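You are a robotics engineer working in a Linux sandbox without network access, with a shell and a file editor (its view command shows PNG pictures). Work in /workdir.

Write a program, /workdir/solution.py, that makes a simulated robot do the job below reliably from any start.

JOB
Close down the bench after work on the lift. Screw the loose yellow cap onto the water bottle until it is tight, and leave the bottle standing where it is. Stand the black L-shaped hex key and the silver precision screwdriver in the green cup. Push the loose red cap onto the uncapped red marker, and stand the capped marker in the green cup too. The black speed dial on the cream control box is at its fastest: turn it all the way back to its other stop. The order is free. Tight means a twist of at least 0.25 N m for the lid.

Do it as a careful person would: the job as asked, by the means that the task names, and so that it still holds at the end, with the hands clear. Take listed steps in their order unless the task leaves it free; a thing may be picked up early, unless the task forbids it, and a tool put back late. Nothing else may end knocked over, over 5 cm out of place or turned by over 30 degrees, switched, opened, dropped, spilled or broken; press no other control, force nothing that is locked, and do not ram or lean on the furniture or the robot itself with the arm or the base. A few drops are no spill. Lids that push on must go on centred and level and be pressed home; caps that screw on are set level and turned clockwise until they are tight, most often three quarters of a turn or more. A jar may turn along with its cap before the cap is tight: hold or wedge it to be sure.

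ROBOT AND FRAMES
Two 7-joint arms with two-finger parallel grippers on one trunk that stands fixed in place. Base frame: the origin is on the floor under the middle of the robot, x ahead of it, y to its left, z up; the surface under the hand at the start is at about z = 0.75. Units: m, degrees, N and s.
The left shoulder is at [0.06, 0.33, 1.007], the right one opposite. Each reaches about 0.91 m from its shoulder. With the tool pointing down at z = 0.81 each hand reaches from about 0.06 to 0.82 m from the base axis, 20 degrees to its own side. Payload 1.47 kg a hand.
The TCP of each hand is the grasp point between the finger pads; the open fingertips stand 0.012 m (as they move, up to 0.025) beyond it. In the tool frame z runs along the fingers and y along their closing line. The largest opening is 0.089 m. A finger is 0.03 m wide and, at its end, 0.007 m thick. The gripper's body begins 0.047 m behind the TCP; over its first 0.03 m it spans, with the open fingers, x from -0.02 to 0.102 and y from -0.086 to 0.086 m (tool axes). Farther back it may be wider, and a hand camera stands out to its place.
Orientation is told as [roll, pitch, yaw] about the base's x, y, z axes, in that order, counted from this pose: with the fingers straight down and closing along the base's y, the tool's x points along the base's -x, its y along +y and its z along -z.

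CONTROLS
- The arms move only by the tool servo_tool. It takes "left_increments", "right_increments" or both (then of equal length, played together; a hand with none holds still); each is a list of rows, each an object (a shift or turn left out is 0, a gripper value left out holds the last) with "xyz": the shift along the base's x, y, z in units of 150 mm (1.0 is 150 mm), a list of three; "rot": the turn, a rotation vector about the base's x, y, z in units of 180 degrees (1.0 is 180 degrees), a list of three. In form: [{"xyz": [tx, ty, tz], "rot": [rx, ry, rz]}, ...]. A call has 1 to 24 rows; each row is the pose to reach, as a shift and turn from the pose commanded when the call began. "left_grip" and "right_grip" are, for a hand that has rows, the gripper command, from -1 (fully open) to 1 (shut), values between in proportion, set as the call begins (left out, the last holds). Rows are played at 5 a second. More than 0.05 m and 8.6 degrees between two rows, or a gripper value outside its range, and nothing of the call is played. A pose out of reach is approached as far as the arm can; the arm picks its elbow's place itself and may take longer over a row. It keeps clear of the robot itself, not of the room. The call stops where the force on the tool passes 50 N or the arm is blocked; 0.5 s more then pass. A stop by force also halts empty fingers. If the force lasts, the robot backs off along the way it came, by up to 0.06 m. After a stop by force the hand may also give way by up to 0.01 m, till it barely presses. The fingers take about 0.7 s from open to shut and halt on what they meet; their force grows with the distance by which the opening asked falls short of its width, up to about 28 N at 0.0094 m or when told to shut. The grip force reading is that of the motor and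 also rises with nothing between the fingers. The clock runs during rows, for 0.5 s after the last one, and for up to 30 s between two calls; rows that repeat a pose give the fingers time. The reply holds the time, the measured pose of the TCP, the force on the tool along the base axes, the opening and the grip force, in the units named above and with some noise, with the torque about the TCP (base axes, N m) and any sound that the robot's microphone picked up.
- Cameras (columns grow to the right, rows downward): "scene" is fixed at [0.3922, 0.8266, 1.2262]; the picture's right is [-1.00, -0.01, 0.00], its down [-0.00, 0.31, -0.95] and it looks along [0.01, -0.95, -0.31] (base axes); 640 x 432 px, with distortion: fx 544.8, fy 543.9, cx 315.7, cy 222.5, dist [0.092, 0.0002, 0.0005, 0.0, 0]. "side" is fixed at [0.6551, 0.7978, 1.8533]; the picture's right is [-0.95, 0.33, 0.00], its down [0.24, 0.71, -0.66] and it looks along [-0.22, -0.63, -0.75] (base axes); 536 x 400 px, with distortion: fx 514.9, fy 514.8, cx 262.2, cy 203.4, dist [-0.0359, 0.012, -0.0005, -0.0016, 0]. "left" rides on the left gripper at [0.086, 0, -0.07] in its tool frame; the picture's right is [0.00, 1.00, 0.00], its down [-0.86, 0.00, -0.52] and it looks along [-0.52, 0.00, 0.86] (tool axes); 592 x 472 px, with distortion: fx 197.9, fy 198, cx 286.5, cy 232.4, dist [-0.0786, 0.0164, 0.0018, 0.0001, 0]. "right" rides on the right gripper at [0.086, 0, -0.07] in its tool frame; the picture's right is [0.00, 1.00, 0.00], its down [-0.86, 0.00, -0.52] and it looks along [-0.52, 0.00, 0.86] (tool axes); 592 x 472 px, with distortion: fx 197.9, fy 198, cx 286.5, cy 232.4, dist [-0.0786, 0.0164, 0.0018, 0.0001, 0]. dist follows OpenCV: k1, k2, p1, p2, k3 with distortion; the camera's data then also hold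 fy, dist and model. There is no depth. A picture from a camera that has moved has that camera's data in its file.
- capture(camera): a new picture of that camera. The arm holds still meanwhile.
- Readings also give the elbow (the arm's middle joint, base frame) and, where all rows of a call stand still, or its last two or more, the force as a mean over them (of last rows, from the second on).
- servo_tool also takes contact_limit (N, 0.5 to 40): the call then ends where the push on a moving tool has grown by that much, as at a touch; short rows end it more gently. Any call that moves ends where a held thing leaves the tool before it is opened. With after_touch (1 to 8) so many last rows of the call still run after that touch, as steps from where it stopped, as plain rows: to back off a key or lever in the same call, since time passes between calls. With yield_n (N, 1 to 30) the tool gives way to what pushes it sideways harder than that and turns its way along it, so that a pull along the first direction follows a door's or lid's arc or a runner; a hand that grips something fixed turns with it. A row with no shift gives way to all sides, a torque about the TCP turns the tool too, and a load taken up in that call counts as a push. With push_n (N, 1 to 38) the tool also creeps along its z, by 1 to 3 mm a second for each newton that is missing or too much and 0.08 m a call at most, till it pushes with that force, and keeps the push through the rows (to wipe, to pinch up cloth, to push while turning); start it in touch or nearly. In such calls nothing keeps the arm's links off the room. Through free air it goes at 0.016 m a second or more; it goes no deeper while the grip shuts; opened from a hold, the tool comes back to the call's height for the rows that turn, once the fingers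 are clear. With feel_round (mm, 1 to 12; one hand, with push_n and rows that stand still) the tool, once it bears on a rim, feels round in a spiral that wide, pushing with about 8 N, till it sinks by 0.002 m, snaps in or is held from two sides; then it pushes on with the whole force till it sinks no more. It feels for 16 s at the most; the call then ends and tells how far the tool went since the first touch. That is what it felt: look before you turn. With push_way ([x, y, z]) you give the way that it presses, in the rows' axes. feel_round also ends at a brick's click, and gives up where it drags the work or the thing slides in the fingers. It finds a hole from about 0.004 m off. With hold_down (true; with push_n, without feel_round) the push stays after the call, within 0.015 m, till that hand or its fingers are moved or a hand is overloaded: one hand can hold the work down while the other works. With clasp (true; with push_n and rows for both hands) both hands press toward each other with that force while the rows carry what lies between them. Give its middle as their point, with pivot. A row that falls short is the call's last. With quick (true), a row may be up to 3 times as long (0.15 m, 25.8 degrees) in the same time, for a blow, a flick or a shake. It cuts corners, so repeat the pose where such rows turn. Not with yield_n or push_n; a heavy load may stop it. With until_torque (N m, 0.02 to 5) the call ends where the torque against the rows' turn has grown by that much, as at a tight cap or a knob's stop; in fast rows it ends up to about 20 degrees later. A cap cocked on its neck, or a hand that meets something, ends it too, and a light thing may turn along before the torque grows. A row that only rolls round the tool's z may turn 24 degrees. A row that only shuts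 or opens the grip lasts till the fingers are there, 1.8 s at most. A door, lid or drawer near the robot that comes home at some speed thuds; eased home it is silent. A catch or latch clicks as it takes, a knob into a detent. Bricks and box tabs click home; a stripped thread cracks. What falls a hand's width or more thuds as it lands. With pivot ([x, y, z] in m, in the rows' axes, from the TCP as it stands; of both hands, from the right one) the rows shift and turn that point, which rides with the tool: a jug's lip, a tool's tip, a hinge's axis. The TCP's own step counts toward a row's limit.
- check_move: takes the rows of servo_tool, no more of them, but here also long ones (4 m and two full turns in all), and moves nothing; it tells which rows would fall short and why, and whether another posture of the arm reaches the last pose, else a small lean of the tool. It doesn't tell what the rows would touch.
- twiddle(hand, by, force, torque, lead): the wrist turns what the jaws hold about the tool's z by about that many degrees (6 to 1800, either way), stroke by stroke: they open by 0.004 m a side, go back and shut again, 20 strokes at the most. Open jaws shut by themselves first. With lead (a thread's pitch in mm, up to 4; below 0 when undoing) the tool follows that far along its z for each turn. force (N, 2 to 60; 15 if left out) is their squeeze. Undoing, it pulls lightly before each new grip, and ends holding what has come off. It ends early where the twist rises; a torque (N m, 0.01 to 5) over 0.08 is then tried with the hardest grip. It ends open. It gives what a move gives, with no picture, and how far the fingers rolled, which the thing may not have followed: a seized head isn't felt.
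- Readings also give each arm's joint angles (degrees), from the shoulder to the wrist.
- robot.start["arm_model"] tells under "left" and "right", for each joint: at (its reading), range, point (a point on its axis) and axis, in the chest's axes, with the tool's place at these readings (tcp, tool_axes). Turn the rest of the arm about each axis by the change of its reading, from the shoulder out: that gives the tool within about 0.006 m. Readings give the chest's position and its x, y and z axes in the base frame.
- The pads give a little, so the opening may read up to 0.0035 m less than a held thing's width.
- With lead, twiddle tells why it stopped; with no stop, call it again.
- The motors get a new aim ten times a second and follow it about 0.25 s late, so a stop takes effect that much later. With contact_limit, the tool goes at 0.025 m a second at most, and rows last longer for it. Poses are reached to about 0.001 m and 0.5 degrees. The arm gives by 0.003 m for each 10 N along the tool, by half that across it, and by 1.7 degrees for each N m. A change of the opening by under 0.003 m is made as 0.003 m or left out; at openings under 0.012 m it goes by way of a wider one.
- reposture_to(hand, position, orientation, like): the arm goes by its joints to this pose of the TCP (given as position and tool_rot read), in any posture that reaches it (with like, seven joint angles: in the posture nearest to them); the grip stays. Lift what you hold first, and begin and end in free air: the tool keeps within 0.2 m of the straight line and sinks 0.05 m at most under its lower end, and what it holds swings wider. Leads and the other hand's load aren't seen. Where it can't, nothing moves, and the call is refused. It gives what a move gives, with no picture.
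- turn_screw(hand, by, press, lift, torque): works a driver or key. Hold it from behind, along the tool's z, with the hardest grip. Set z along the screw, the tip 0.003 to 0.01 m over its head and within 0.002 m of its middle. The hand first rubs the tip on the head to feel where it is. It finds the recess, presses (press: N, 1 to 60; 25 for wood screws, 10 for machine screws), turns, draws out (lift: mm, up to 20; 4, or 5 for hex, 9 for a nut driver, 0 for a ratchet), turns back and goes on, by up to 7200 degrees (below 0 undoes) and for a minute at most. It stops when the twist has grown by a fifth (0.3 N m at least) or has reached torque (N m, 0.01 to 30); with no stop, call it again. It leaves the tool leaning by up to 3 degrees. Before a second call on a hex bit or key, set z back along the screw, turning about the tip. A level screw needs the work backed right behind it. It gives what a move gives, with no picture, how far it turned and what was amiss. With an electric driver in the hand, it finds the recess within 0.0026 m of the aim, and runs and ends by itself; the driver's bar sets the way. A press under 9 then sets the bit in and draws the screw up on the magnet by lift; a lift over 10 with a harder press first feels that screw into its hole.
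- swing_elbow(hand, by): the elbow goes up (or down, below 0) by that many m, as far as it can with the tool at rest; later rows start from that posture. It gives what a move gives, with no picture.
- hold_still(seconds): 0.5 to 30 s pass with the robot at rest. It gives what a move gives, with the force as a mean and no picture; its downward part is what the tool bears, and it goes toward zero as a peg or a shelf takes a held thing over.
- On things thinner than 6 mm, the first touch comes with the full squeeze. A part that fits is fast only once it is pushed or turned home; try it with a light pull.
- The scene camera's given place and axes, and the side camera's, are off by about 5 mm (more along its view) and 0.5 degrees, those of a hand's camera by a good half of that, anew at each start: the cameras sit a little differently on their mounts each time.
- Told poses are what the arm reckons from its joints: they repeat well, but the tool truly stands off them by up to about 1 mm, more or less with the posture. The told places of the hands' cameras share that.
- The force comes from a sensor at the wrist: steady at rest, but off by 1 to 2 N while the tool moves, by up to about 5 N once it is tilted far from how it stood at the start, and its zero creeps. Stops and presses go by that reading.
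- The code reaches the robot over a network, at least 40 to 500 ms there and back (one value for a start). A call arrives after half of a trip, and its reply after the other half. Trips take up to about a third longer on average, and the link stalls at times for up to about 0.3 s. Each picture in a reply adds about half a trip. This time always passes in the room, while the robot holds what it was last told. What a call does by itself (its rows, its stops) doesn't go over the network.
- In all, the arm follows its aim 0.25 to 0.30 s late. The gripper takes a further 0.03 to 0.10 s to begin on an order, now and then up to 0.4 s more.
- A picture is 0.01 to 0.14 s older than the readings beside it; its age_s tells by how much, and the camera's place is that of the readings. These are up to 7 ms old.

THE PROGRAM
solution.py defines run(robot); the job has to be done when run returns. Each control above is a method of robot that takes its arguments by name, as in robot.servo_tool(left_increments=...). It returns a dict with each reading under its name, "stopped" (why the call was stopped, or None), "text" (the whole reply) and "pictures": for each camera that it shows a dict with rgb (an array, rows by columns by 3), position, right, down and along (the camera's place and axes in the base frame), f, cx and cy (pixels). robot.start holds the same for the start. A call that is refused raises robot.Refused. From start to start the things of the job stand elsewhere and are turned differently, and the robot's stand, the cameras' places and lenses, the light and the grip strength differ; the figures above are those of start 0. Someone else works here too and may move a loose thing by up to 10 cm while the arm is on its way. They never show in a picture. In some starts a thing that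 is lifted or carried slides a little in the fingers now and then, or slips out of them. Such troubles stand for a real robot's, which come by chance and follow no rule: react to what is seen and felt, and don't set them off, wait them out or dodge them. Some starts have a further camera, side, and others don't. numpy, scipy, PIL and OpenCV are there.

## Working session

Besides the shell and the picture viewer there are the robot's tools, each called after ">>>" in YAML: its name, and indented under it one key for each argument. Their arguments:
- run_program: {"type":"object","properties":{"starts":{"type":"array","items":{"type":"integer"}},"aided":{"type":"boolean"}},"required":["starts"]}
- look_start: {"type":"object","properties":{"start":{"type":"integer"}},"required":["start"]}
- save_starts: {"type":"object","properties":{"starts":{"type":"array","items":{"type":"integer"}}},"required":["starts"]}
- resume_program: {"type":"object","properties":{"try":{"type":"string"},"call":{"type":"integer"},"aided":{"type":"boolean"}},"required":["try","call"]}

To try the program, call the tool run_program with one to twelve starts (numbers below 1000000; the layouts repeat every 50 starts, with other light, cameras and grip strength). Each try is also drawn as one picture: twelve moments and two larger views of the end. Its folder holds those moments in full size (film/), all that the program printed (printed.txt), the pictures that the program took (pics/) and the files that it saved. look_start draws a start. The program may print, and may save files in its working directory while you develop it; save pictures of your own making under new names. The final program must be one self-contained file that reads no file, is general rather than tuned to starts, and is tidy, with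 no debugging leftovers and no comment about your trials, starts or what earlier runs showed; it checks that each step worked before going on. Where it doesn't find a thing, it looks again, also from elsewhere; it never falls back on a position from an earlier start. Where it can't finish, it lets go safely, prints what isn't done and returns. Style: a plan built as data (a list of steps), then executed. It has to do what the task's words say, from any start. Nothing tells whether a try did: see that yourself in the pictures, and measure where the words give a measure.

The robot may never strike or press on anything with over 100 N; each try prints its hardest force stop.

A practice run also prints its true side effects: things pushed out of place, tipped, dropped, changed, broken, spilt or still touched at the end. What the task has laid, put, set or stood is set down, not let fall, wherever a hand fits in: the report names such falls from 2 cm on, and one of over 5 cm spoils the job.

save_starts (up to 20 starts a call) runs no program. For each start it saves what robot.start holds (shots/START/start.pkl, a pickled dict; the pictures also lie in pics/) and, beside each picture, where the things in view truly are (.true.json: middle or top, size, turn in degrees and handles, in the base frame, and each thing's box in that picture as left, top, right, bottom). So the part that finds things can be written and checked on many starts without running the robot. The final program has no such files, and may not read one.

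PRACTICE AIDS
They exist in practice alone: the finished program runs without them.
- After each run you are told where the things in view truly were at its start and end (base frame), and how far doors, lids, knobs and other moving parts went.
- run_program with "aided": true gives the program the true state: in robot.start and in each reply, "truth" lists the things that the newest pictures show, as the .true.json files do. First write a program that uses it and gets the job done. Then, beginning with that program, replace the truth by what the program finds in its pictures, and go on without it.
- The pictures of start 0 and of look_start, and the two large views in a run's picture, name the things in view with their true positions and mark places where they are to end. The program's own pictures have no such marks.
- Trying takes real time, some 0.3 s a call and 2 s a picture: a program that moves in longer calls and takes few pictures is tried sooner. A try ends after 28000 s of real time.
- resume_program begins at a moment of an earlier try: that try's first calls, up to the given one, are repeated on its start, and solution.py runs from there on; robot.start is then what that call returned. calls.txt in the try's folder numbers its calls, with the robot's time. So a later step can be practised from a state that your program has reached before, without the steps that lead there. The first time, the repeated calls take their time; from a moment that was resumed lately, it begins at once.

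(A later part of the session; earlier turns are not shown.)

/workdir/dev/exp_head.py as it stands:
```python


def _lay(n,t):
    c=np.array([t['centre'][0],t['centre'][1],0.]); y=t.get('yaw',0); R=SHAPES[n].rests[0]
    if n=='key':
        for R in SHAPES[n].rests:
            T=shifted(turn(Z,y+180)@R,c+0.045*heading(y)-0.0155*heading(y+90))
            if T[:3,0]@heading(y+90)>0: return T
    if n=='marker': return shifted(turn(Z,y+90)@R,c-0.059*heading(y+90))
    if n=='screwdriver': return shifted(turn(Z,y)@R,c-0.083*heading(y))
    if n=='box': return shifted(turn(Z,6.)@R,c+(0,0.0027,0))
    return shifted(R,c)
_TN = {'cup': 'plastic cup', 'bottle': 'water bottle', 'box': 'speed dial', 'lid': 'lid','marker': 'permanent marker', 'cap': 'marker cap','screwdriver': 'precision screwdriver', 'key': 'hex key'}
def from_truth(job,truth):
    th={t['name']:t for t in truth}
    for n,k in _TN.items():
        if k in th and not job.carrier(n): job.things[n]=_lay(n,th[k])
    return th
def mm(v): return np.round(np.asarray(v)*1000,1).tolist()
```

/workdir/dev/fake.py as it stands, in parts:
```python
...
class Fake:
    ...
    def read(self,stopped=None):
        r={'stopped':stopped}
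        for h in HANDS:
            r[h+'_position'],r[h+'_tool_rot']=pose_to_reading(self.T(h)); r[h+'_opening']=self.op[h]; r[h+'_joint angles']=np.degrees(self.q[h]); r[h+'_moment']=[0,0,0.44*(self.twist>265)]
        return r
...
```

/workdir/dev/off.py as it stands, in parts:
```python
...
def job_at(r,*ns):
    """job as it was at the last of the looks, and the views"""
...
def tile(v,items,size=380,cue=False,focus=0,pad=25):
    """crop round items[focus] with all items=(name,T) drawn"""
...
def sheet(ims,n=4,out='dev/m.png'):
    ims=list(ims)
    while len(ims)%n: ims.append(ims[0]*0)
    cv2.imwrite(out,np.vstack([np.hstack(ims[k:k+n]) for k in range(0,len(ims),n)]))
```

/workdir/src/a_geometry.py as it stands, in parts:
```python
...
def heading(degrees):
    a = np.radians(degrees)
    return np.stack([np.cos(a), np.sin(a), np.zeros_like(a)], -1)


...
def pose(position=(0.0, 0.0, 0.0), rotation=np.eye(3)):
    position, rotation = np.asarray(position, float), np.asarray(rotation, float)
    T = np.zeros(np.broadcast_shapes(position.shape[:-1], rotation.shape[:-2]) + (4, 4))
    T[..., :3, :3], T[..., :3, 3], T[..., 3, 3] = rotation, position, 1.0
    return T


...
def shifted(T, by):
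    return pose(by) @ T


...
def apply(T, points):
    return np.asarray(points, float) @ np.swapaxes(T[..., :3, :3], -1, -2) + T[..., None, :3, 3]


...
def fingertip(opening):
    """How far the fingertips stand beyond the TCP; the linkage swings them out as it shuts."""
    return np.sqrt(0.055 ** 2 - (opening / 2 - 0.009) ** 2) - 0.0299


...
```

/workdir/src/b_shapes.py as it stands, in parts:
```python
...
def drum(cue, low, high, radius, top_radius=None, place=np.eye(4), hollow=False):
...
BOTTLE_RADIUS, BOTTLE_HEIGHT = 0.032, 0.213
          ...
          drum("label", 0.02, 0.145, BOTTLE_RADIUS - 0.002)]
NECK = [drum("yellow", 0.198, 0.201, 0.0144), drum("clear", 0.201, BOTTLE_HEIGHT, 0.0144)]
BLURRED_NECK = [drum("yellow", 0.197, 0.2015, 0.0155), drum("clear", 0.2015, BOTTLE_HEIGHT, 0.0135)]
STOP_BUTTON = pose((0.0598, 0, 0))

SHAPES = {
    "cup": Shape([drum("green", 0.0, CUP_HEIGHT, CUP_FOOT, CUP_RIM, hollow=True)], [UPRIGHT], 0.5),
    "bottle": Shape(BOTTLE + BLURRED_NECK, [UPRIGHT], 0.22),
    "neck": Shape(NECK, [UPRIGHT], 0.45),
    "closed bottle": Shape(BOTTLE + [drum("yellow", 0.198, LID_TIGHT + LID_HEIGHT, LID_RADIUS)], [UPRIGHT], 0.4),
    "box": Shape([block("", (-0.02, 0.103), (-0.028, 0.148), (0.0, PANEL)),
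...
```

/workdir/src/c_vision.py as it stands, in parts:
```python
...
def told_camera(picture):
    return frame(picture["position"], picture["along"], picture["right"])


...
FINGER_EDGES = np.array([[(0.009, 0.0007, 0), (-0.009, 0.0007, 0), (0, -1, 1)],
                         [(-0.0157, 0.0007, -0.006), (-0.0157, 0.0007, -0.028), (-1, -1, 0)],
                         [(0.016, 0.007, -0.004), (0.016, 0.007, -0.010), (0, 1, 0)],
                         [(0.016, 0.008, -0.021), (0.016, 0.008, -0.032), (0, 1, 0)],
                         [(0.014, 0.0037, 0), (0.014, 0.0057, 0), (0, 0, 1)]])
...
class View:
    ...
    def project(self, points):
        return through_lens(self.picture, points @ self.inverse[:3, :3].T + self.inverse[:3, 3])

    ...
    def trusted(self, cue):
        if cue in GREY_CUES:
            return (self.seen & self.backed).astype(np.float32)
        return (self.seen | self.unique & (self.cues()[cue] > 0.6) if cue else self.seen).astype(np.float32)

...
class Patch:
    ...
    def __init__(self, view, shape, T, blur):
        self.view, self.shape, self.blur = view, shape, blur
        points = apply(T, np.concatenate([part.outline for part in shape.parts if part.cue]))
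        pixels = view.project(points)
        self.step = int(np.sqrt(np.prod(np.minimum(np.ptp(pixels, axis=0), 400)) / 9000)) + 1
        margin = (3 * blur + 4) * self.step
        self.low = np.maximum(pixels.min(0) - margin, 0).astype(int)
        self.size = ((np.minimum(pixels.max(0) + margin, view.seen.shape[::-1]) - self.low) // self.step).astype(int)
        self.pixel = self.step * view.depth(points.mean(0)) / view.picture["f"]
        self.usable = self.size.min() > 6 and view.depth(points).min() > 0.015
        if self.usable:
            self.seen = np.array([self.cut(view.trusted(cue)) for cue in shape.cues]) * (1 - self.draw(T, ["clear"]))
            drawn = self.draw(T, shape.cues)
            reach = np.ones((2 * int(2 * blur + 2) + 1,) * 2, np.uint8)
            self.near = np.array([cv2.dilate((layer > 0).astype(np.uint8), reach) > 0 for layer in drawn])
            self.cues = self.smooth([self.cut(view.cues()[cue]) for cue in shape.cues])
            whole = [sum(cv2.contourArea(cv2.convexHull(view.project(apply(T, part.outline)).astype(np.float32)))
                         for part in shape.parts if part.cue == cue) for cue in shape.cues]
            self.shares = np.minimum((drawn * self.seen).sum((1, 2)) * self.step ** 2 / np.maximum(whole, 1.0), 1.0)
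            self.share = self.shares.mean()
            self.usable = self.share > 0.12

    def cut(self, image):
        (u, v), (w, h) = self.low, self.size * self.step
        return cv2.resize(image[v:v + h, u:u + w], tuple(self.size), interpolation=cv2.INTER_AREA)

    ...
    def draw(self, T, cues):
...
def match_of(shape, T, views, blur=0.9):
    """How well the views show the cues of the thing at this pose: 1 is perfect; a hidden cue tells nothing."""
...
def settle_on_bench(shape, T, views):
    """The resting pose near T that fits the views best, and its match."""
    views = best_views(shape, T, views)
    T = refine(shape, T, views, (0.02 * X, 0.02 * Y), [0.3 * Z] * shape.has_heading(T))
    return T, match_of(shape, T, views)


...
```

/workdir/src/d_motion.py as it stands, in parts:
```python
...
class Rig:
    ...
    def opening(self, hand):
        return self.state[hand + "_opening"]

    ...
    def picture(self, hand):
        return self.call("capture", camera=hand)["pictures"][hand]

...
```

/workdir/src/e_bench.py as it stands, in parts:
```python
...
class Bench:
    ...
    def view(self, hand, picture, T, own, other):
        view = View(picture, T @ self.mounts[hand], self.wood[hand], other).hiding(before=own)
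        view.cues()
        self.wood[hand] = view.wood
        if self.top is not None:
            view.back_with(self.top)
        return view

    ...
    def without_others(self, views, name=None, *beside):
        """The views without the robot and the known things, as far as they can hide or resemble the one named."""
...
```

```bash
cd /workdir; cut -c1-210 runs/017_start0/log.txt | head -120
```

```text
  0     0 survey
 10    28   found cup at [441.0, -18.0, 800.0] err [2.4, -0.4, 0.0] tilt 0/0
 10    28   found box at [746.0, 96.0, 804.0] err [3.6, -0.9, -0.0] head 5.9 dialyaw 70.0
 10    28   found bottle at [534.0, -24.0, 856.0] err [-0.3, 2.3, 0.5] tilt 0/0
 10    28   found marker at [450.0, 99.0, 759.0] err [0.7, -1.2, 0.0] dyaw 0.6
 10    28   found lid at [651.0, -99.0, 756.0] err [1.2, 1.0, 0.5] tilt 0/0
 10    28   found cap at [370.0, 260.0, 773.0] err [0.4, -1.1, 0.0] tilt 0/0
 10    28   found screwdriver at [409.0, -153.0, 759.0] err [-0.1, -0.9, -0.2] dyaw 1.0
 10    28   found key at [343.0, 95.0, 753.0] err [1.0, -2.2, 0.8] dyaw -0.1
 10    28   clutter 7881 top [[0.31, 0.89], [0.3, 0.85], [0.3, -0.6], [0.94, -1.0], [1.2, -1.0], [1.2, 0.58], [1.08, 0.88], [1.02, 0.9], [0.73, 0.9]]
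 10    28 close_bottle
 10    28  take lid
 12    47   close_in right lid
 13    47    refit lid at [651.0, -100.0, 756.0] err [0.6, -0.2, 0.5] tilt 0/0
 16    51    refit lid at [651.0, -101.0, 756.0] err [0.7, -0.7, 0.5] tilt 0/0
 19    56     . r 1 rows {'right_grip': 1.0} -> [650.7, -100.8, 780.0] op 31.2 F [-0.2, -0.2, 0.1] M [0.03, -0.04, 0.01] None  []
 20    58  hold_bottle left
 24    70   neck at [534.0, -23.0, 856.0] err [0.4, 2.9, 0.5] tilt 0/0
 26    76   neck at [536.0, -14.0, 856.0] err [1.9, 12.2, 0.5] tilt 0/0
 29    82     . l 1 rows {'left_grip': 1.0} -> [536.5, -6.0, 875.1] op 59.3 F [-0.8, 1.3, 2.5] M [-0.07, 0.01, -0.02] None  []
 29    82  seat_lid right
 32    88   neck at [536.0, -14.0, 856.0] err [1.9, 13.2, -0.5] tilt 0/0
 32    88   load lid match 0.73 at [536.0, -14.0, 984.0] err [1.0, -0.7, -1.3] tilt 0/0 grip [-0.4, -0.0, 30.8] [0.0, -0.0, -1.0]
 35    90   neck at [536.0, -14.0, 856.0] err [1.9, 13.2, -0.5] tilt 0/0
 35    90   load lid match 0.70 at [536.0, -13.0, 972.0] err [1.0, -0.4, -1.0] tilt 1/0 grip [-0.5, -0.1, 30.8] [0.01, -0.0, -1.0]
 37    94     . r 13 rows {'contact_limit': 3.0} -> [535.9, -13.9, 992.6] op 31.2 F [-0.2, -0.5, 0.6] M [0.06, -0.03, 0.01] stopped in row 7 (right hand): the force  []
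 37    94   sits False [0.1, -0.2, 211.8] tilt 0.2
 38   111     . r 1 rows {'push_n': 8.0, 'push_way': [-0.0, -0.0, -1.0], 'feel_round': 4.0} -> [536.7, -14.2, 992.7] op 31.2 F [0.9, 2.4, 8.2] M [0.03, -0.05, 0.03] None  []
 40   111   neck at [536.0, -14.0, 856.0] err [1.9, 13.2, -0.5] tilt 0/0
 40   111   load lid match 0.64 at [537.0, -13.0, 966.0] err [1.3, 1.4, -4.1] tilt 2/0 grip [-0.5, 1.6, 33.3] [0.01, -0.02, -1.0]
 40   111   sits True [1.5, 1.4, 209.4] tilt 1.8
 41   114     . r 1 rows {'right_grip': 0.03} -> [536.8, -14.6, 992.6] op 43.5 F [-0.1, -0.1, 0.5] M [0.01, -0.01, 0.01] None thud []
 42   114  lid on neck None (true [0.503, 0.054, 0.756])
 42   114  TROUBLE the lid is not on the neck
 42   114 recover
 43   114  lid on neck None (true [0.503, 0.054, 0.756])
 45   117 close_bottle
 45   117  survey
 51   136    found cup at [441.0, -18.0, 800.0] err [2.4, -0.4, 0.0] tilt 0/0
 51   136    found box at [746.0, 96.0, 804.0] err [3.6, -0.9, -0.0] head 5.9 dialyaw 70.0
 51   136    found bottle at [536.0, -14.0, 856.0] err [1.9, 12.2, 0.5] tilt 0/0
 51   136    found marker at [450.0, 99.0, 759.0] err [0.7, -1.2, 0.0] dyaw 0.6
 51   136    found lid at [504.0, 61.0, 766.0] err [0.9, 6.7, 10.0] dyaw 105.1
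 51   136    found cap at [370.0, 260.0, 773.0] err [0.4, -1.1, 0.0] tilt 0/0
 51   136    found screwdriver at [409.0, -153.0, 759.0] err [-0.1, -0.9, -0.2] dyaw 1.0
 51   136    found key at [343.0, 95.0, 753.0] err [1.0, -2.2, 0.8] dyaw -0.1
 51   136    clutter 7881 top [[0.31, 0.89], [0.3, 0.85], [0.3, -0.6], [0.94, -1.0], [1.2, -1.0], [1.2, 0.58], [1.08, 0.88], [1.02, 0.9], [0.73, 0.9]]
 51   136  take lid
 51   136   find_mouth lid
 54   144    refit lid at [506.0, 63.0, 766.0] err [3.1, 9.2, 10.0] dyaw 108.4
 54   144    hollowness 0.18
 57   154    refit lid at [503.0, 55.0, 756.0] err [0.4, 0.6, 0.5] tilt 0/180
 57   154    TROUBLE could not look at the ends of the lid
 57   154   TROUBLE could not look at the ends of the lid
 57   154  TROUBLE could not look at the ends of the lid
 57   154 recover
 57   154 close_bottle
 57   154  take lid
 57   154   find_mouth lid
 59   158    refit lid at [504.0, 55.0, 756.0] err [0.7, 0.5, 0.5] tilt 0/180
 59   158    hollowness 0.37
 59   158   mouth lid [0.0, -0.0, -1.0] {'name': 'lid', 'centre': [0.503, 0.054, 0.756], 'size': [0.032, 0.032, 0.013], 'yaw': 57.0, 'tilt': 180, 'foot_top_z': [0.75, 0.763]}
 59   158   take lid
 60   163    close_in left lid
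 61   163     refit lid at [504.0, 55.0, 756.0] err [0.5, 0.6, 0.5] tilt 0/180
 64   167     refit lid at [503.0, 55.0, 756.0] err [0.2, 0.6, 0.5] tilt 0/180
 67   172      . l 1 rows {'left_grip': 1.0} -> [500.4, 63.7, 779.6] op 31.2 F [0.0, 0.1, -0.4] M [-0.09, -0.05, 0.01] None  []
 68   174   set_down left
 71   184      . l 16 rows {'contact_limit': 3.0} -> [499.3, 288.1, 778.9] op 31.2 F [0.1, -0.1, 0.7] M [0.02, 0.0, 0.01] stopped in row 15 (left hand): the force  []
 74   187    refit lid at [507.0, 324.0, 756.0] err [0.5, 13.6, -9.5] tilt 0/90
 74   187   find_mouth lid
 77   195    refit lid at [507.0, 310.0, 766.0] err [0.6, 0.3, 0.0] dyaw -179.5
 77   195    hollowness -0.27
 77   195    TROUBLE could not look at the ends of the lid
 77   195   TROUBLE could not look at the ends of the lid
 77   195  TROUBLE could not look at the ends of the lid
 77   195 recover
 77   195 close_bottle
 77   195  take lid
 77   195   find_mouth lid
 79   200    refit lid at [506.0, 310.0, 766.0] err [0.1, 0.4, 0.0] dyaw -178.8
 79   200    hollowness 0.01
 82   208    refit lid at [505.0, 318.0, 756.0] err [-0.6, 8.0, -9.5] tilt 0/90
 82   208    hollowness 0.64
 82   208    TROUBLE could not look at the ends of the lid
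 82   208   TROUBLE could not look at the ends of the lid
 82   208  TROUBLE could not look at the ends of the lid
 82   208 recover
 82   208 let_go
 82   208 turn_dial
 84   213  refit box at [742.0, 96.0, 804.0] err [0.1, -1.3, -0.0] head 6.2 dialyaw 70.0
 84   213  dial True -36.0
 88   224    . l 21 rows {'until_torque': 0.3} -> [744.8, 100.8, 831.7] op 10.8 F [-2.1, -0.9, 2.0] M [-0.12, -0.08, -0.28] None click []
 92   227  refit box at [742.0, 96.0, 804.0] err [0.0, -1.3, -0.0] head 5.7 dialyaw -0.0
 92   227  dial True 34.0
 92   227 stand_in_cup key
 92   227  take key
 95   252   close_in right key
 96   252    refit key at [343.0, 95.0, 753.0] err [1.3, -1.6, 0.8] dyaw -0.0
 99   256    refit key at [343.0, 95.0, 753.0] err [0.7, -2.2, 0.8] dyaw 0.1
103   264     . r 8 rows {'push_n': 5.0, 'push_way': [-0.0, -0.0, -1.0]} -> [360.9, 131.8, 780.1] op 12.7 F [-0.9, -2.0, 5.1] M [0.12, -0.02, -0.03] None  []
104   265     . r 1 rows {'right_grip': 1.0} -> [361.4, 132.0, 779.9] op 6.5 F [1.0, -0.7, 4.2] M [0.08, -0.05, -0.01] None  []
105   266  aim_over_cup right
107   272   load key match 0.93 at [433.0, 7.0, 929.0] err [1.6, 1.4, -1.6] tilt 4/84 grip [-23.7, -0.3, 16.0] [0.74, 0.0, 0.68]
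107   272   refit cup at [440.0, -19.0, 800.0] err [1.0, -1.2, 0.0] tilt 0/0
113   286  check_in_cup key right
115   292     . repost r None [-0.0, 0.0, 0.0, -0.0, 0.0, 0.0, -0.0]
117   294   refit cup at [440.0, -17.0, 800.0] err [0.9, -0.2, 0.0] tilt 0/0
117   294   in cup key None (true [0.433, -0.006, 0.801])
117   294   survey
141   351     found cup at [440.0, -17.0, 800.0] err [0.9, -0.2, 0.0] tilt 0/0
141   351     found box at [742.0, 96.0, 804.0] err [0.0, -1.3, -0.0] head 5.7 dialyaw -0.0
141   351     found bottle at [536.0, -14.0, 856.0] err [1.9, 12.2, 0.5] tilt 0/0
141   351     found marker at [450.0, 99.0, 759.0] err [0.7, -1.2, 0.0] dyaw 0.6
141   351     found lid at [505.0, 318.0, 756.0] err [-0.6, 8.0, -9.5] tilt 0/90
141   351     found cap at [370.0, 260.0, 773.0] err [0.4, -1.1, 0.0] tilt 0/0
141   351     found screwdriver at [409.0, -153.0, 759.0] err [-0.1, -0.9, -0.2] dyaw 1.0
141   351     found key None (true [0.433, -0.006, 0.801])
141   351     clutter 7881 top [[0.31, 0.89], [0.3, 0.85], [0.3, -0.6], [0.94, -1.0], [1.2, -1.0], [1.2, 0.58], [1.08, 0.88], [1.02, 0.9], [0.73, 0.9]]
141   351 cap_marker
```

```bash
cd /workdir; cat > dev/t1.py <<'E'
exec(open('dev/off.py').read())
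job,vs=job_at(17,24,26,31,32)
Tt=_lay('bottle',job.truth['water bottle']); T=job.things['bottle']
ims=[]
for v in vs:
    ims+= [tile(v,[('neck',T),('neck',Tt)],pad=40)]
for v in job.without_others(vs,'bottle'):
    ims+= [tile(v,[('neck',T),('neck',Tt)],cue=True,pad=40)]
sheet(ims)
for v in job.without_others(vs,'bottle'): print(v.camera[:3,3].round(3),match_of(SHAPES['neck'],T,[v]),match_of(SHAPES['neck'],Tt,[v]))
E
ls runs/017_start0/s0[23]*; python dev/t1.py
```

```text
runs/017_start0/s024.pkl
runs/017_start0/s026.pkl
runs/017_start0/s031.pkl
runs/017_start0/s032.pkl
runs/017_start0/s034.pkl
runs/017_start0/s035.pkl
runs/017_start0/s039.pkl
[0.548 0.123 1.059] 0.11821001206741266 0.3680080372548764
[0.548 0.123 0.959] 0.8406361059237402 0.7398197838957787
[ 0.45  -0.008  1.078] 0.27099892000000003 0.27099892000000003
[0.541 0.059 0.959] 0.5337832453879565 0.7551930438146834
```

View /workdir/dev/m.png

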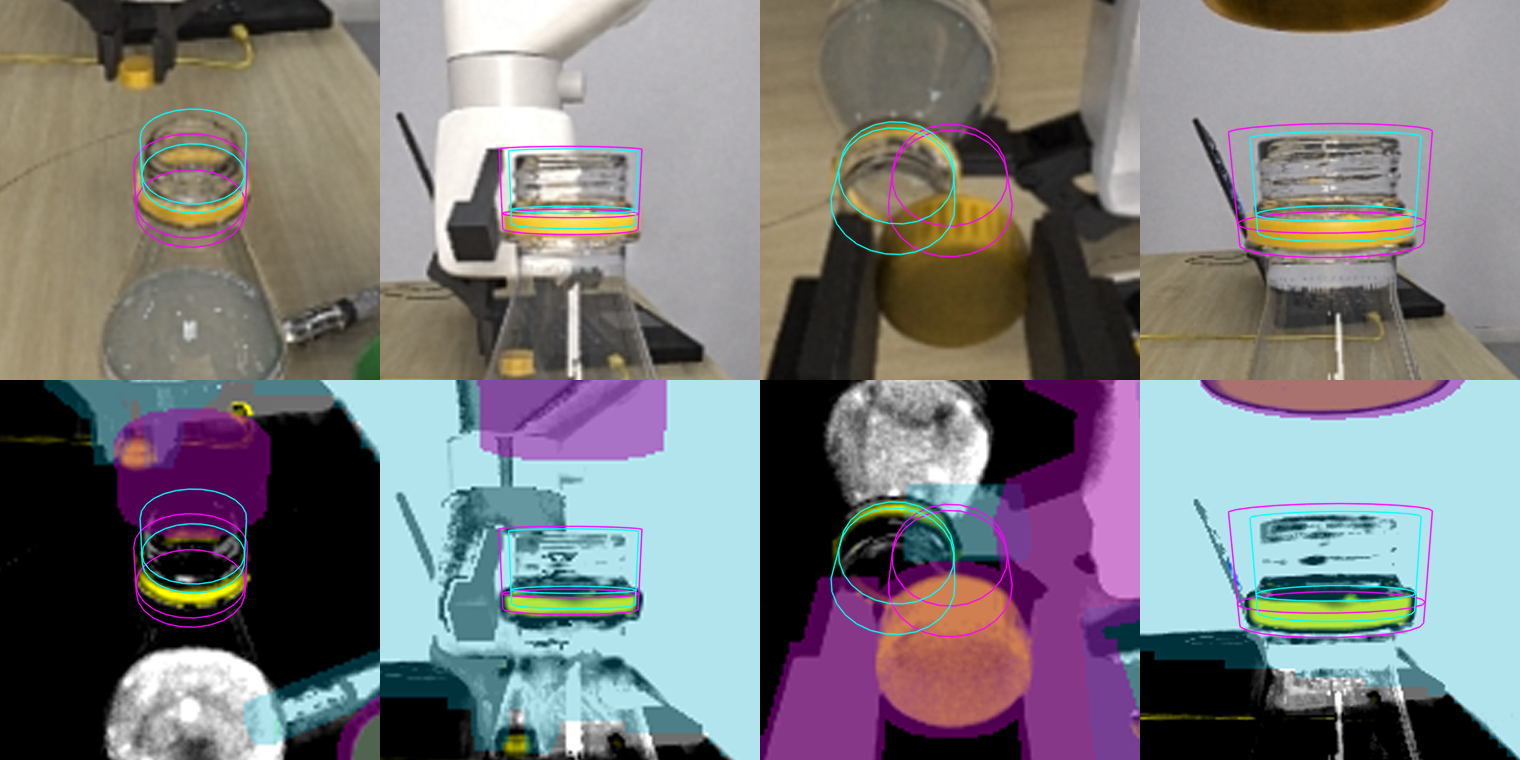

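```bash
cd /workdir; grep -n "neck at\|sits\|lid on neck\|turned" runs/017_start1/log.txt | cut -c1-120 | head -40; cat > dev/t1.py <<'E'
exec(open('dev/off.py').read())
def big(v,T,rings,size=500,pad=14):
    im=v.rgb[...,::-1].astype(np.uint8)
    p=v.project(apply(T,SHAPES['neck'].outline)); c=(p.min(0)+p.max(0))/2; s=np.ptp(p,axis=0).max()+2*pad; k=size/s
    M=np.array([[k,0,size/2-k*c[0]],[0,k,size/2-k*c[1]]]); im=cv2.warpAffine(im,M,(size,size),flags=cv2.INTER_CUBIC)
    for r,z,col in rings:
        q=v.project(apply(T,heading(np.arange(0,360,10.))*r+z*Z))@M[:,:2].T+M[:,2]
        for u in q: cv2.circle(im,tuple(np.round(u).astype(int).tolist()),1,col,-1)
    return im
job,vs=job_at(17,24,26,31,32,34,35)
Tt=_lay('bottle',job.truth['water bottle']); print(job.truth['water bottle'])
sheet([big(v,Tt,[(0.0158,0.197,(255,0,255)),(0.0158,0.2012,(255,0,0)),(0.0125,0.213,(0,255,0))]) for v in vs],3)
E
python dev/t1.py
```

```text
18: 23    73   neck at [403.0, -146.0, 856.0] err [-0.1, 0.3, 0.5] tilt 0/0
19: 25    79   neck at [403.0, -144.0, 856.0] err [0.2, 1.7, 0.5] tilt 0/0
22: 32    96   neck at [404.0, -141.0, 856.0] err [0.6, 4.5, -0.5] tilt 0/0
24: 35   100   neck at [404.0, -141.0, 856.0] err [0.6, 4.5, -0.5] tilt 0/0
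27: 37   104   sits False [0.6, -0.7, 211.9] tilt 0.4
29: 40   114   neck at [404.0, -141.0, 856.0] err [1.6, 4.5, -0.5] tilt 0/0
31: 40   114   sits False [-1.5, -2.6, 204.8] tilt 0.9
32: 43   118   neck at [403.0, -143.0, 856.0] err [0.9, 4.4, -0.5] tilt 0/0
34: 46   120   neck at [403.0, -143.0, 856.0] err [0.9, 4.4, -0.5] tilt 0/0
37: 48   125   sits False [-0.1, 0.1, 211.4] tilt 0.2
39: 51   134   neck at [402.0, -144.0, 856.0] err [-0.1, 1.9, -0.5] tilt 0/0
41: 51   134   sits False [-4.7, 1.3, 210.7] tilt 12.1
42: 54   138   neck at [402.0, -144.0, 856.0] err [-0.1, 2.9, -0.5] tilt 0/0
44: 57   141   neck at [402.0, -144.0, 856.0] err [-0.1, 2.9, -0.5] tilt 0/0
46: 60   144   neck at [402.0, -144.0, 856.0] err [-0.1, 2.9, -0.5] tilt 0/0
49: 62   148   sits False [0.2, -0.1, 212.0] tilt 0.2
51: 65   154   neck at [403.0, -141.0, 856.0] err [1.8, 5.8, -0.5] tilt 0/0
53: 65   154   sits False [-2.1, -3.2, 204.8] tilt 0.6
59: 73   179   neck at [401.0, -147.0, 856.0] err [-0.3, 1.3, 0.5] tilt 0/0
60: 75   185   neck at [407.0, -142.0, 856.0] err [5.8, 5.6, 0.5] tilt 0/0
63: 82   205   neck at [407.0, -142.0, 856.0] err [6.8, 5.6, -0.5] tilt 0/0
65: 85   208   neck at [407.0, -142.0, 856.0] err [6.8, 5.6, -0.5] tilt 0/0
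68: 87   213   sits False [-0.1, -0.4, 211.4] tilt 0.6
70: 90   231   neck at [407.0, -142.0, 856.0] err [6.8, 5.6, -0.5] tilt 0/0
72: 90   231   sits False [0.8, -0.3, 211.7] tilt 0.1
73: 93   234   neck at [407.0, -142.0, 856.0] err [6.8, 5.6, -0.5] tilt 0/0
75: 96   237   neck at [407.0, -142.0, 856.0] err [6.8, 5.6, -0.5] tilt 0/0
78: 98   242   sits False [0.3, -0.3, 211.2] tilt 0.0
80:101   259   neck at [407.0, -142.0, 856.0] err [6.8, 5.6, -0.5] tilt 0/0
82:101   259   sits False [0.6, -0.6, 211.7] tilt 0.1
83:104   263   neck at [407.0, -142.0, 856.0] err [6.8, 5.6, -0.5] tilt 0/0
85:107   266   neck at [407.0, -142.0, 856.0] err [6.8, 5.6, 0.5] tilt 0/0
88:109   270   sits False [0.5, -0.5, 211.5] tilt 0.1
90:112   288   neck at [407.0, -142.0, 856.0] err [6.8, 5.6, 0.5] tilt 0/0
92:112   288   sits False [1.1, -0.2, 211.7] tilt 0.6
98:118   304   neck at [401.0, -147.0, 856.0] err [0.7, 0.5, 0.5] tilt 0/0
99:120   310   neck at [400.0, -147.0, 856.0] err [0.5, 1.3, 0.5] tilt 0/0
102:127   326   neck at [400.0, -147.0, 856.0] err [0.5, 1.3, -0.5] tilt 0/0
104:130   330   neck at [404.0, -142.0, 856.0] err [3.6, 6.0, -0.5] tilt 0/0
106:133   333   neck at [401.0, -146.0, 856.0] err [0.7, 2.3, -0.5] tilt 0/0
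{'name': 'water bottle', 'centre': [0.534, -0.027, 0.857], 'size': [0.064, 0.064, 0.213], 'yaw': 8.0, 'tilt': 0, 'foot_top_z': [0.75, 0.963]}
```

View /workdir/dev/m.png

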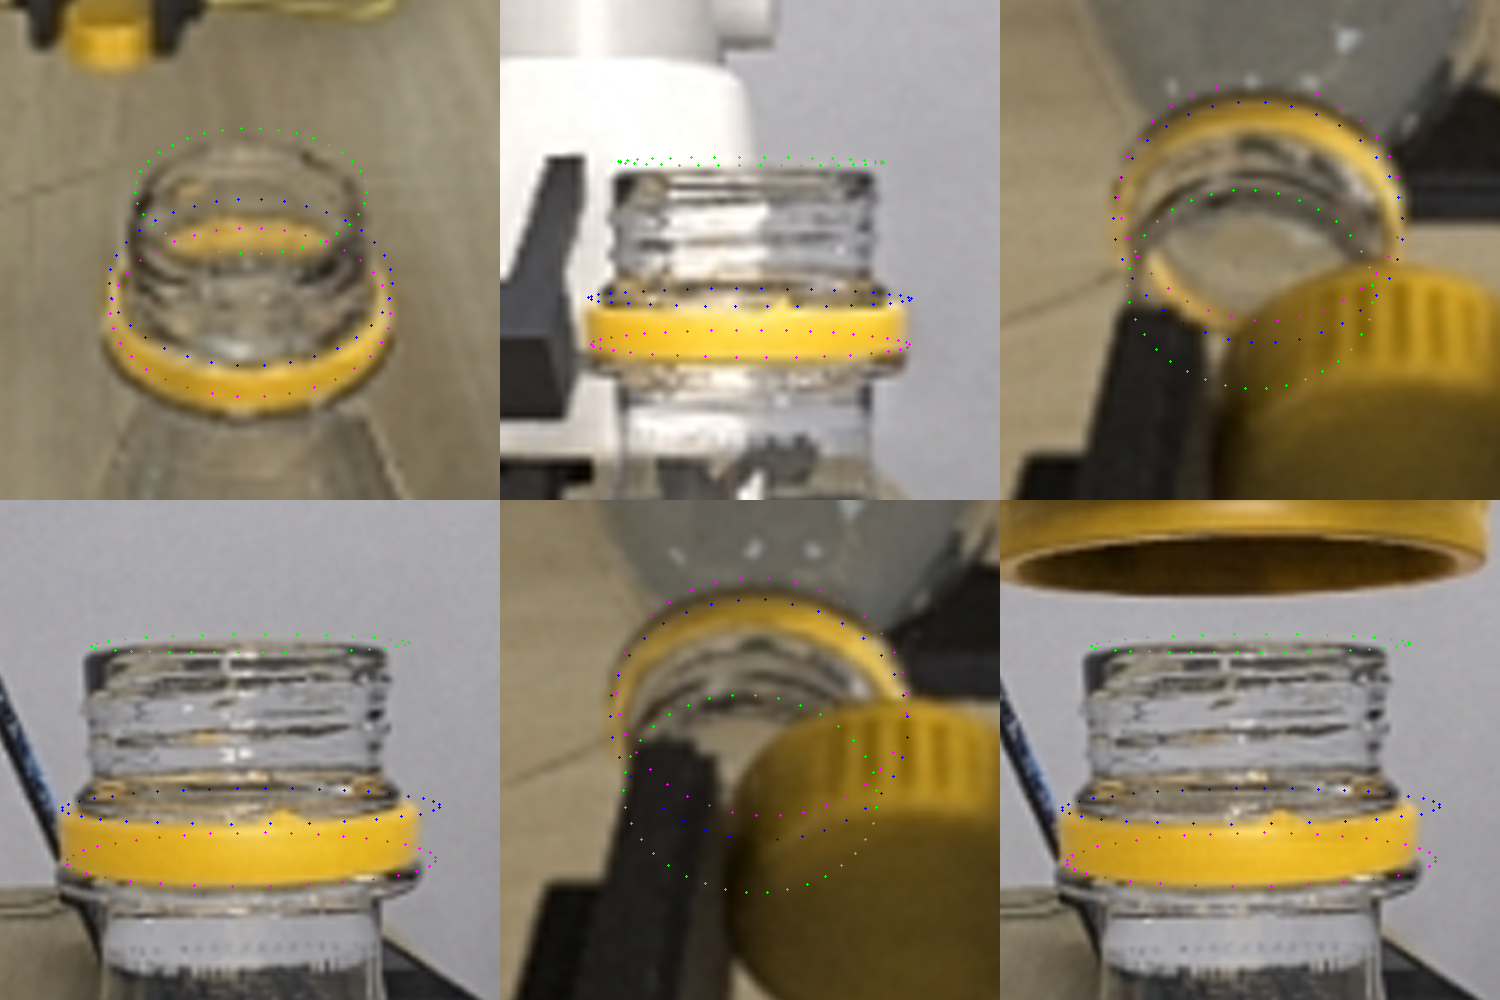

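```bash
cd /workdir; python - <<'E'
s=open('src/b_shapes.py').read()
s=s.replace('''NECK = [drum("yellow", 0.198, 0.201, 0.0144), drum("clear", 0.201, BOTTLE_HEIGHT, 0.0144)]
BLURRED_NECK = [drum("yellow", 0.197, 0.2015, 0.0155), drum("clear", 0.2015, BOTTLE_HEIGHT, 0.0135)]
''','''NECK = [drum("yellow", 0.1967, 0.201, 0.0155), drum("clear", 0.201, BOTTLE_HEIGHT, 0.0135)]
''').replace("BOTTLE + BLURRED_NECK","BOTTLE + NECK")
open('src/b_shapes.py','w').write(s)
s=open('src/c_vision.py').read()
s=s.replace('''            self.seen = np.array([self.cut(view.trusted(cue)) for cue in shape.cues]) * (1 - self.draw(T, ["clear"]))
            drawn = self.draw(T, shape.cues)
''','''            seen = np.array([self.cut(view.trusted(cue)) for cue in shape.cues])
            self.seen, drawn = seen * (1 - self.draw(T, ["clear"])), self.draw(T, shape.cues)
''').replace("np.minimum((drawn * self.seen).sum((1, 2))","np.minimum((drawn * seen).sum((1, 2))")
open('src/c_vision.py','w').write(s)
E
cat > dev/t3.py <<'E'
exec(open('dev/off.py').read())
import re
for d in sys.argv[1:]:
    L=open(d+'/log.txt').read().splitlines(); have={int(f[-7:-4]) for f in glob.glob(d+'/s*.pkl')}
    for l in L:
        if ' neck at' in l and 'lid' not in l:
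            n=int(l.split()[0]); ns=[k for k in (n-1,n) if k in have]
            globals()['rundir']=lambda r:d
            job,vs=job_at(0,*ns); Tt=_lay('bottle',job.truth['water bottle'])
            job.things['bottle']=shifted(Tt,(0.002,-0.002,0)); vs=job.without_others(vs,'bottle')
            out=[]
            for V in ([vs]+([[v] for v in vs] if len(vs)>1 else [])):
                T,m=settle_on_bench(SHAPES['neck'],job.things['bottle'],V); out.append('%s %.2f'%(mm((T-Tt)[:2,3]),m))
            print(ns,*out,sep=' | ')
E
python dev/t3.py runs/017_start0 runs/017_start1 | head -60
```

```text
[24] | [1.3, 2.9] 0.56
[26] | [1.1, 2.4] 0.69
[31, 32] | [1.0, -1.1] 0.65 | [0.4, -1.0] 0.37 | [1.4, 1.0] 0.76
[34, 35] | [1.3, -0.6] 0.73 | [1.5, -0.6] 0.52 | [1.3, -1.4] 0.83
[39, 40] | [1.1, -0.5] 0.70 | [1.2, -0.8] 0.53 | [1.1, -0.3] 0.75
[287] | [1.4, 2.2] 0.54
[289] | [1.5, 4.0] 0.67
[294, 295] | [1.3, 3.6] 0.56 | [1.0, 1.5] 0.39 | [1.4, 4.7] 0.55
[297, 298] | [1.4, 5.8] 0.52 | [2.0, -2.0] 0.27 | [1.4, 5.8] 0.52
[302, 303] | [1.4, 6.5] 0.49 | [2.0, -2.0] 0.27 | [1.4, 6.5] 0.49
[305, 306] | [1.3, 3.9] 0.64 | [2.0, -2.0] 0.27 | [1.3, 3.9] 0.64
[308, 309] | [1.0, 1.8] 0.73 | [2.0, -2.0] 0.27 | [1.0, 1.8] 0.73
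[313, 314] | [0.8, 1.5] 0.71 | [2.0, -2.0] 0.27 | [0.8, 1.5] 0.71
[316, 317] | [0.9, 1.6] 0.67 | [0.8, 1.3] 0.38 | [1.2, 4.3] 0.60
[319, 320] | [1.1, 2.0] 0.66 | [1.3, 1.7] 0.40 | [1.6, 6.9] 0.48
[324, 325] | [1.9, 11.0] 0.30 | [2.0, -2.0] 0.27 | [1.9, 11.0] 0.30
[331] | [1.2, 2.5] 0.55
[333] | [1.1, 5.1] 0.66
[338, 339] | [1.7, 1.9] 0.55 | [-0.7, 0.2] 0.12 | [1.5, 0.7] 0.69
[341, 342] | [1.5, -0.9] 0.70 | [2.6, -0.5] 0.36 | [1.5, -0.9] 0.76
[346, 347] | [1.3, 2.9] 0.61 | [2.0, -2.0] 0.27 | [1.3, 2.9] 0.61
[349, 350] | [0.9, 0.6] 0.67 | [1.3, 0.3] 0.42 | [1.5, 6.8] 0.42
[352, 353] | [1.5, 4.2] 0.53 | [2.7, 0.5] 0.27 | [1.1, 2.2] 0.65
[357, 358] | [1.7, 6.4] 0.49 | [2.0, -2.0] 0.27 | [1.7, 6.4] 0.49
[360, 361] | [1.1, 1.5] 0.67 | [1.1, 0.9] 0.41 | [1.3, 2.7] 0.67
[363, 364] | [1.3, 3.0] 0.65 | [2.0, -2.0] 0.27 | [1.3, 3.0] 0.65
[368, 369] | [1.3, 4.0] 0.55 | [2.0, -2.0] 0.27 | [1.3, 4.0] 0.55
[375] | [1.4, 3.5] 0.52
[377] | [1.3, 3.4] 0.69
[383, 384] | [1.6, -0.1] 0.69 | [0.6, -0.6] 0.36 | [1.7, 3.2] 0.62
[386, 387] | [1.5, 0.1] 0.70 | [-0.1, -0.6] 0.27 | [1.6, 2.0] 0.68
[391, 392] | [1.1, 0.3] 0.75 | [-0.3, -0.7] 0.27 | [1.2, 0.9] 0.73
[394, 395] | [0.7, -0.4] 0.70 | [-0.4, -0.5] 0.33 | [1.1, 5.7] 0.51
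[397, 398] | [0.7, 0.5] 0.68 | [-0.5, -0.4] 0.29 | [1.0, 5.5] 0.52
[402, 403] | [0.7, 1.3] 0.64 | [-0.3, -1.1] 0.27 | [0.9, 6.2] 0.45
[405, 406] | [0.8, 0.1] 0.68 | [-0.1, -0.4] 0.30 | [0.9, 6.7] 0.47
[408, 409] | [0.7, -0.1] 0.70 | [-0.5, -0.1] 0.32 | [0.9, 5.0] 0.56
[413, 414] | [0.9, 0.2] 0.71 | [-0.4, -0.7] 0.27 | [1.3, 6.4] 0.48
[23] | [0.9, -0.4] 0.46
[25] | [-2.0, -4.0] 0.77
[31, 32] | [1.6, 2.4] 0.38 | [0.2, -0.5] 0.32 | [2.4, 2.7] 0.42
[34, 35] | [1.4, 2.0] 0.44 | [-1.5, 0.9] 0.19 | [2.5, 6.3] 0.20
[39, 40] | [3.2, 6.0] 0.26 | [2.0, -2.0] 0.27 | [3.2, 6.0] 0.26
[42, 43] | [1.9, 3.3] 0.44 | [1.1, -0.3] 0.33 | [3.6, 8.4] 0.17
[45, 46] | [2.0, 3.7] 0.42 | [1.0, -0.1] 0.34 | [2.9, 6.4] 0.29
[50, 51] | [2.8, 6.1] 0.25 | [2.0, -2.0] 0.27 | [2.8, 6.1] 0.25
[53, 54] | [1.9, 3.5] 0.42 | [-0.0, -0.2] 0.31 | [3.3, 6.3] 0.29
[56, 57] | [1.2, 1.7] 0.52 | [-0.1, 0.2] 0.44 | [3.2, 6.1] 0.30
[59, 60] | [2.4, 3.7] 0.41 | [0.8, -0.2] 0.37 | [3.6, 6.4] 0.28
[64, 65] | [3.5, 6.4] 0.24 | [2.0, -2.0] 0.27 | [3.5, 6.4] 0.24
[73] | [0.8, -1.0] 0.50
[75] | [-1.0, -0.3] 0.69
[81, 82] | [2.3, 0.9] 0.42 | [0.3, 0.0] 0.26 | [6.9, 5.3] 0.28
[84, 85] | [2.6, 1.0] 0.48 | [0.4, 1.2] 0.31 | [6.0, 4.5] 0.32
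[89, 90] | [2.7, 0.5] 0.52 | [0.8, 1.1] 0.37 | [6.6, 3.4] 0.34
[92, 93] | [1.7, 0.2] 0.52 | [0.5, 0.4] 0.36 | [5.9, 2.9] 0.39
[95, 96] | [2.5, 0.7] 0.51 | [-2.1, 5.1] 0.01 | [3.8, 1.6] 0.48
[100, 101] | [2.7, 0.7] 0.51 | [1.1, 1.4] 0.35 | [3.6, 1.7] 0.47
[103, 104] | [2.1, 0.5] 0.51 | [0.5, 0.6] 0.32 | [5.6, 2.9] 0.41
[106, 107] | [2.4, 0.6] 0.53 | [0.6, 0.4] 0.41 | [5.3, 2.7] 0.43
```

```bash
cd /workdir; cat > dev/t1.py <<'E'
exec(open('dev/off.py').read())
ims=[];cs=[]
for d,n in(('runs/017_start0',325),('runs/017_start0',406),('runs/017_start1',35),('runs/017_start1',82)):
    rundir=lambda r:d
    job,vs=job_at(0,n); Tt=_lay('bottle',job.truth['water bottle']); job.things['bottle']=Tt
    v=job.without_others(vs,'bottle')[0]; T,m=settle_on_bench(SHAPES['neck'],Tt,[v]); print(job.truth['water bottle'],v.camera[:3,3].round(3))
    ims.append(tile(v,[('neck',T),('neck',Tt)],pad=30)); cs.append(tile(v,[('neck',T),('neck',Tt)],pad=30,cue=True))
sheet(ims+cs)
E
python dev/t1.py
```

```text
{'name': 'water bottle', 'centre': [0.535, -0.027, 0.857], 'size': [0.064, 0.064, 0.213], 'yaw': 8.0, 'tilt': 0, 'foot_top_z': [0.75, 0.963]} [0.545 0.053 0.962]
{'name': 'water bottle', 'centre': [0.537, -0.028, 0.857], 'size': [0.064, 0.064, 0.213], 'yaw': 10.0, 'tilt': 0, 'foot_top_z': [0.75, 0.963]} [0.542 0.048 0.962]
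{'name': 'water bottle', 'centre': [0.403, -0.146, 0.857], 'size': [0.064, 0.064, 0.213], 'yaw': -78.0, 'tilt': 0, 'foot_top_z': [0.75, 0.963]} [ 0.427 -0.086  0.963]
{'name': 'water bottle', 'centre': [0.4, -0.148, 0.857], 'size': [0.064, 0.064, 0.213], 'yaw': -78.0, 'tilt': 0, 'foot_top_z': [0.75, 0.963]} [ 0.46  -0.103  0.958]
```

View /workdir/dev/m.png

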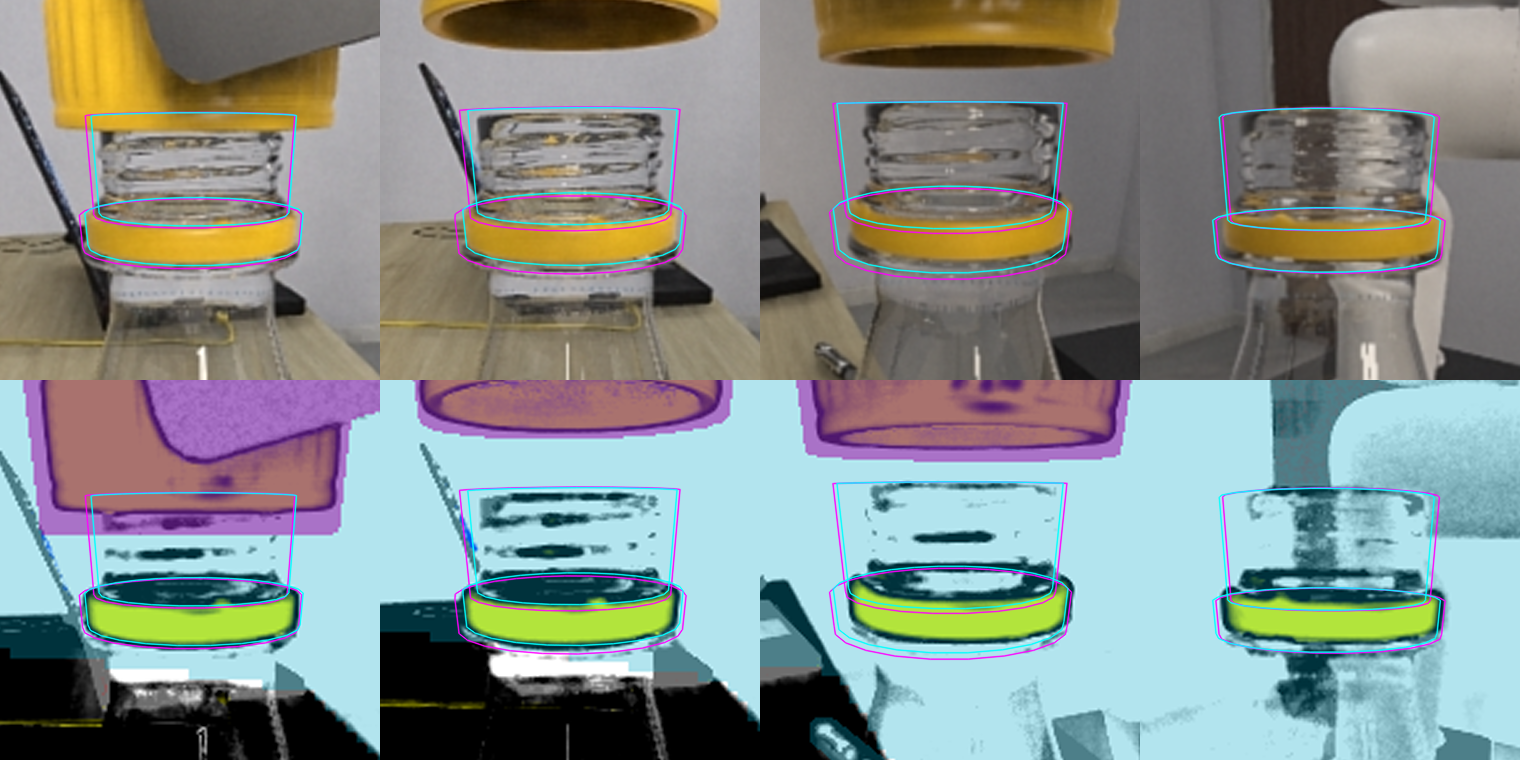

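```bash
cd /workdir; cat > dev/t1.py <<'E'
exec(open('dev/off.py').read())
ims=[]
for d,n in(('runs/017_start0',26),('runs/017_start1',25),('runs/017_start0',32),('runs/017_start1',35)):
    rundir=lambda r:d
    job,vs=job_at(0,n); v=vs[0]; h='left'; T=job.rig.pose(h); op=job.rig.opening(h)
    told=np.linalg.inv(T)@told_camera(v.picture); print(mm(job.mounts[h][:3,3]),mm(told[:3,3]),op,v.picture['f'],v.picture['dist'])
    im=cv2.resize(np.clip(v.rgb*1.5,0,255).astype(np.uint8)[...,::-1],None,fx=3,fy=3,interpolation=cv2.INTER_CUBIC)
    s,e,_=np.swapaxes(FINGER_EDGES,0,1); pts=(np.linspace(s,e,8)+(0,op/2,fingertip(op))).reshape(-1,3); pts=np.concatenate([pts,pts*(1,-1,1)])
    q=v.project(apply(T,pts))*3+1
    for u in q: cv2.circle(im,tuple(np.round(u).astype(int).tolist()),1,(0,255,0),-1)
    c=q.mean(0).astype(int); ims.append(im[c[1]-150:c[1]+200,c[0]-390:c[0]+390])
sheet(ims,2)
E
python dev/t1.py
```

```text
[83.4, 0.1, -65.5] [86.1, 0.3, -70.9] 0.0887 197.9 [-0.0786  0.0164  0.0018  0.0001  0.    ]
[84.3, 0.2, -61.4] [86.2, 1.1, -70.0] 0.0887 197.9 [-0.0786  0.0164  0.0018  0.0001  0.    ]
[83.4, 0.1, -65.5] [86.1, 0.3, -70.8] 0.0593 197.9 [-0.0786  0.0164  0.0018  0.0001  0.    ]
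[84.3, 0.2, -61.4] [86.2, 0.7, -70.2] 0.0609 197.9 [-0.0786  0.0164  0.0018  0.0001  0.    ]
```

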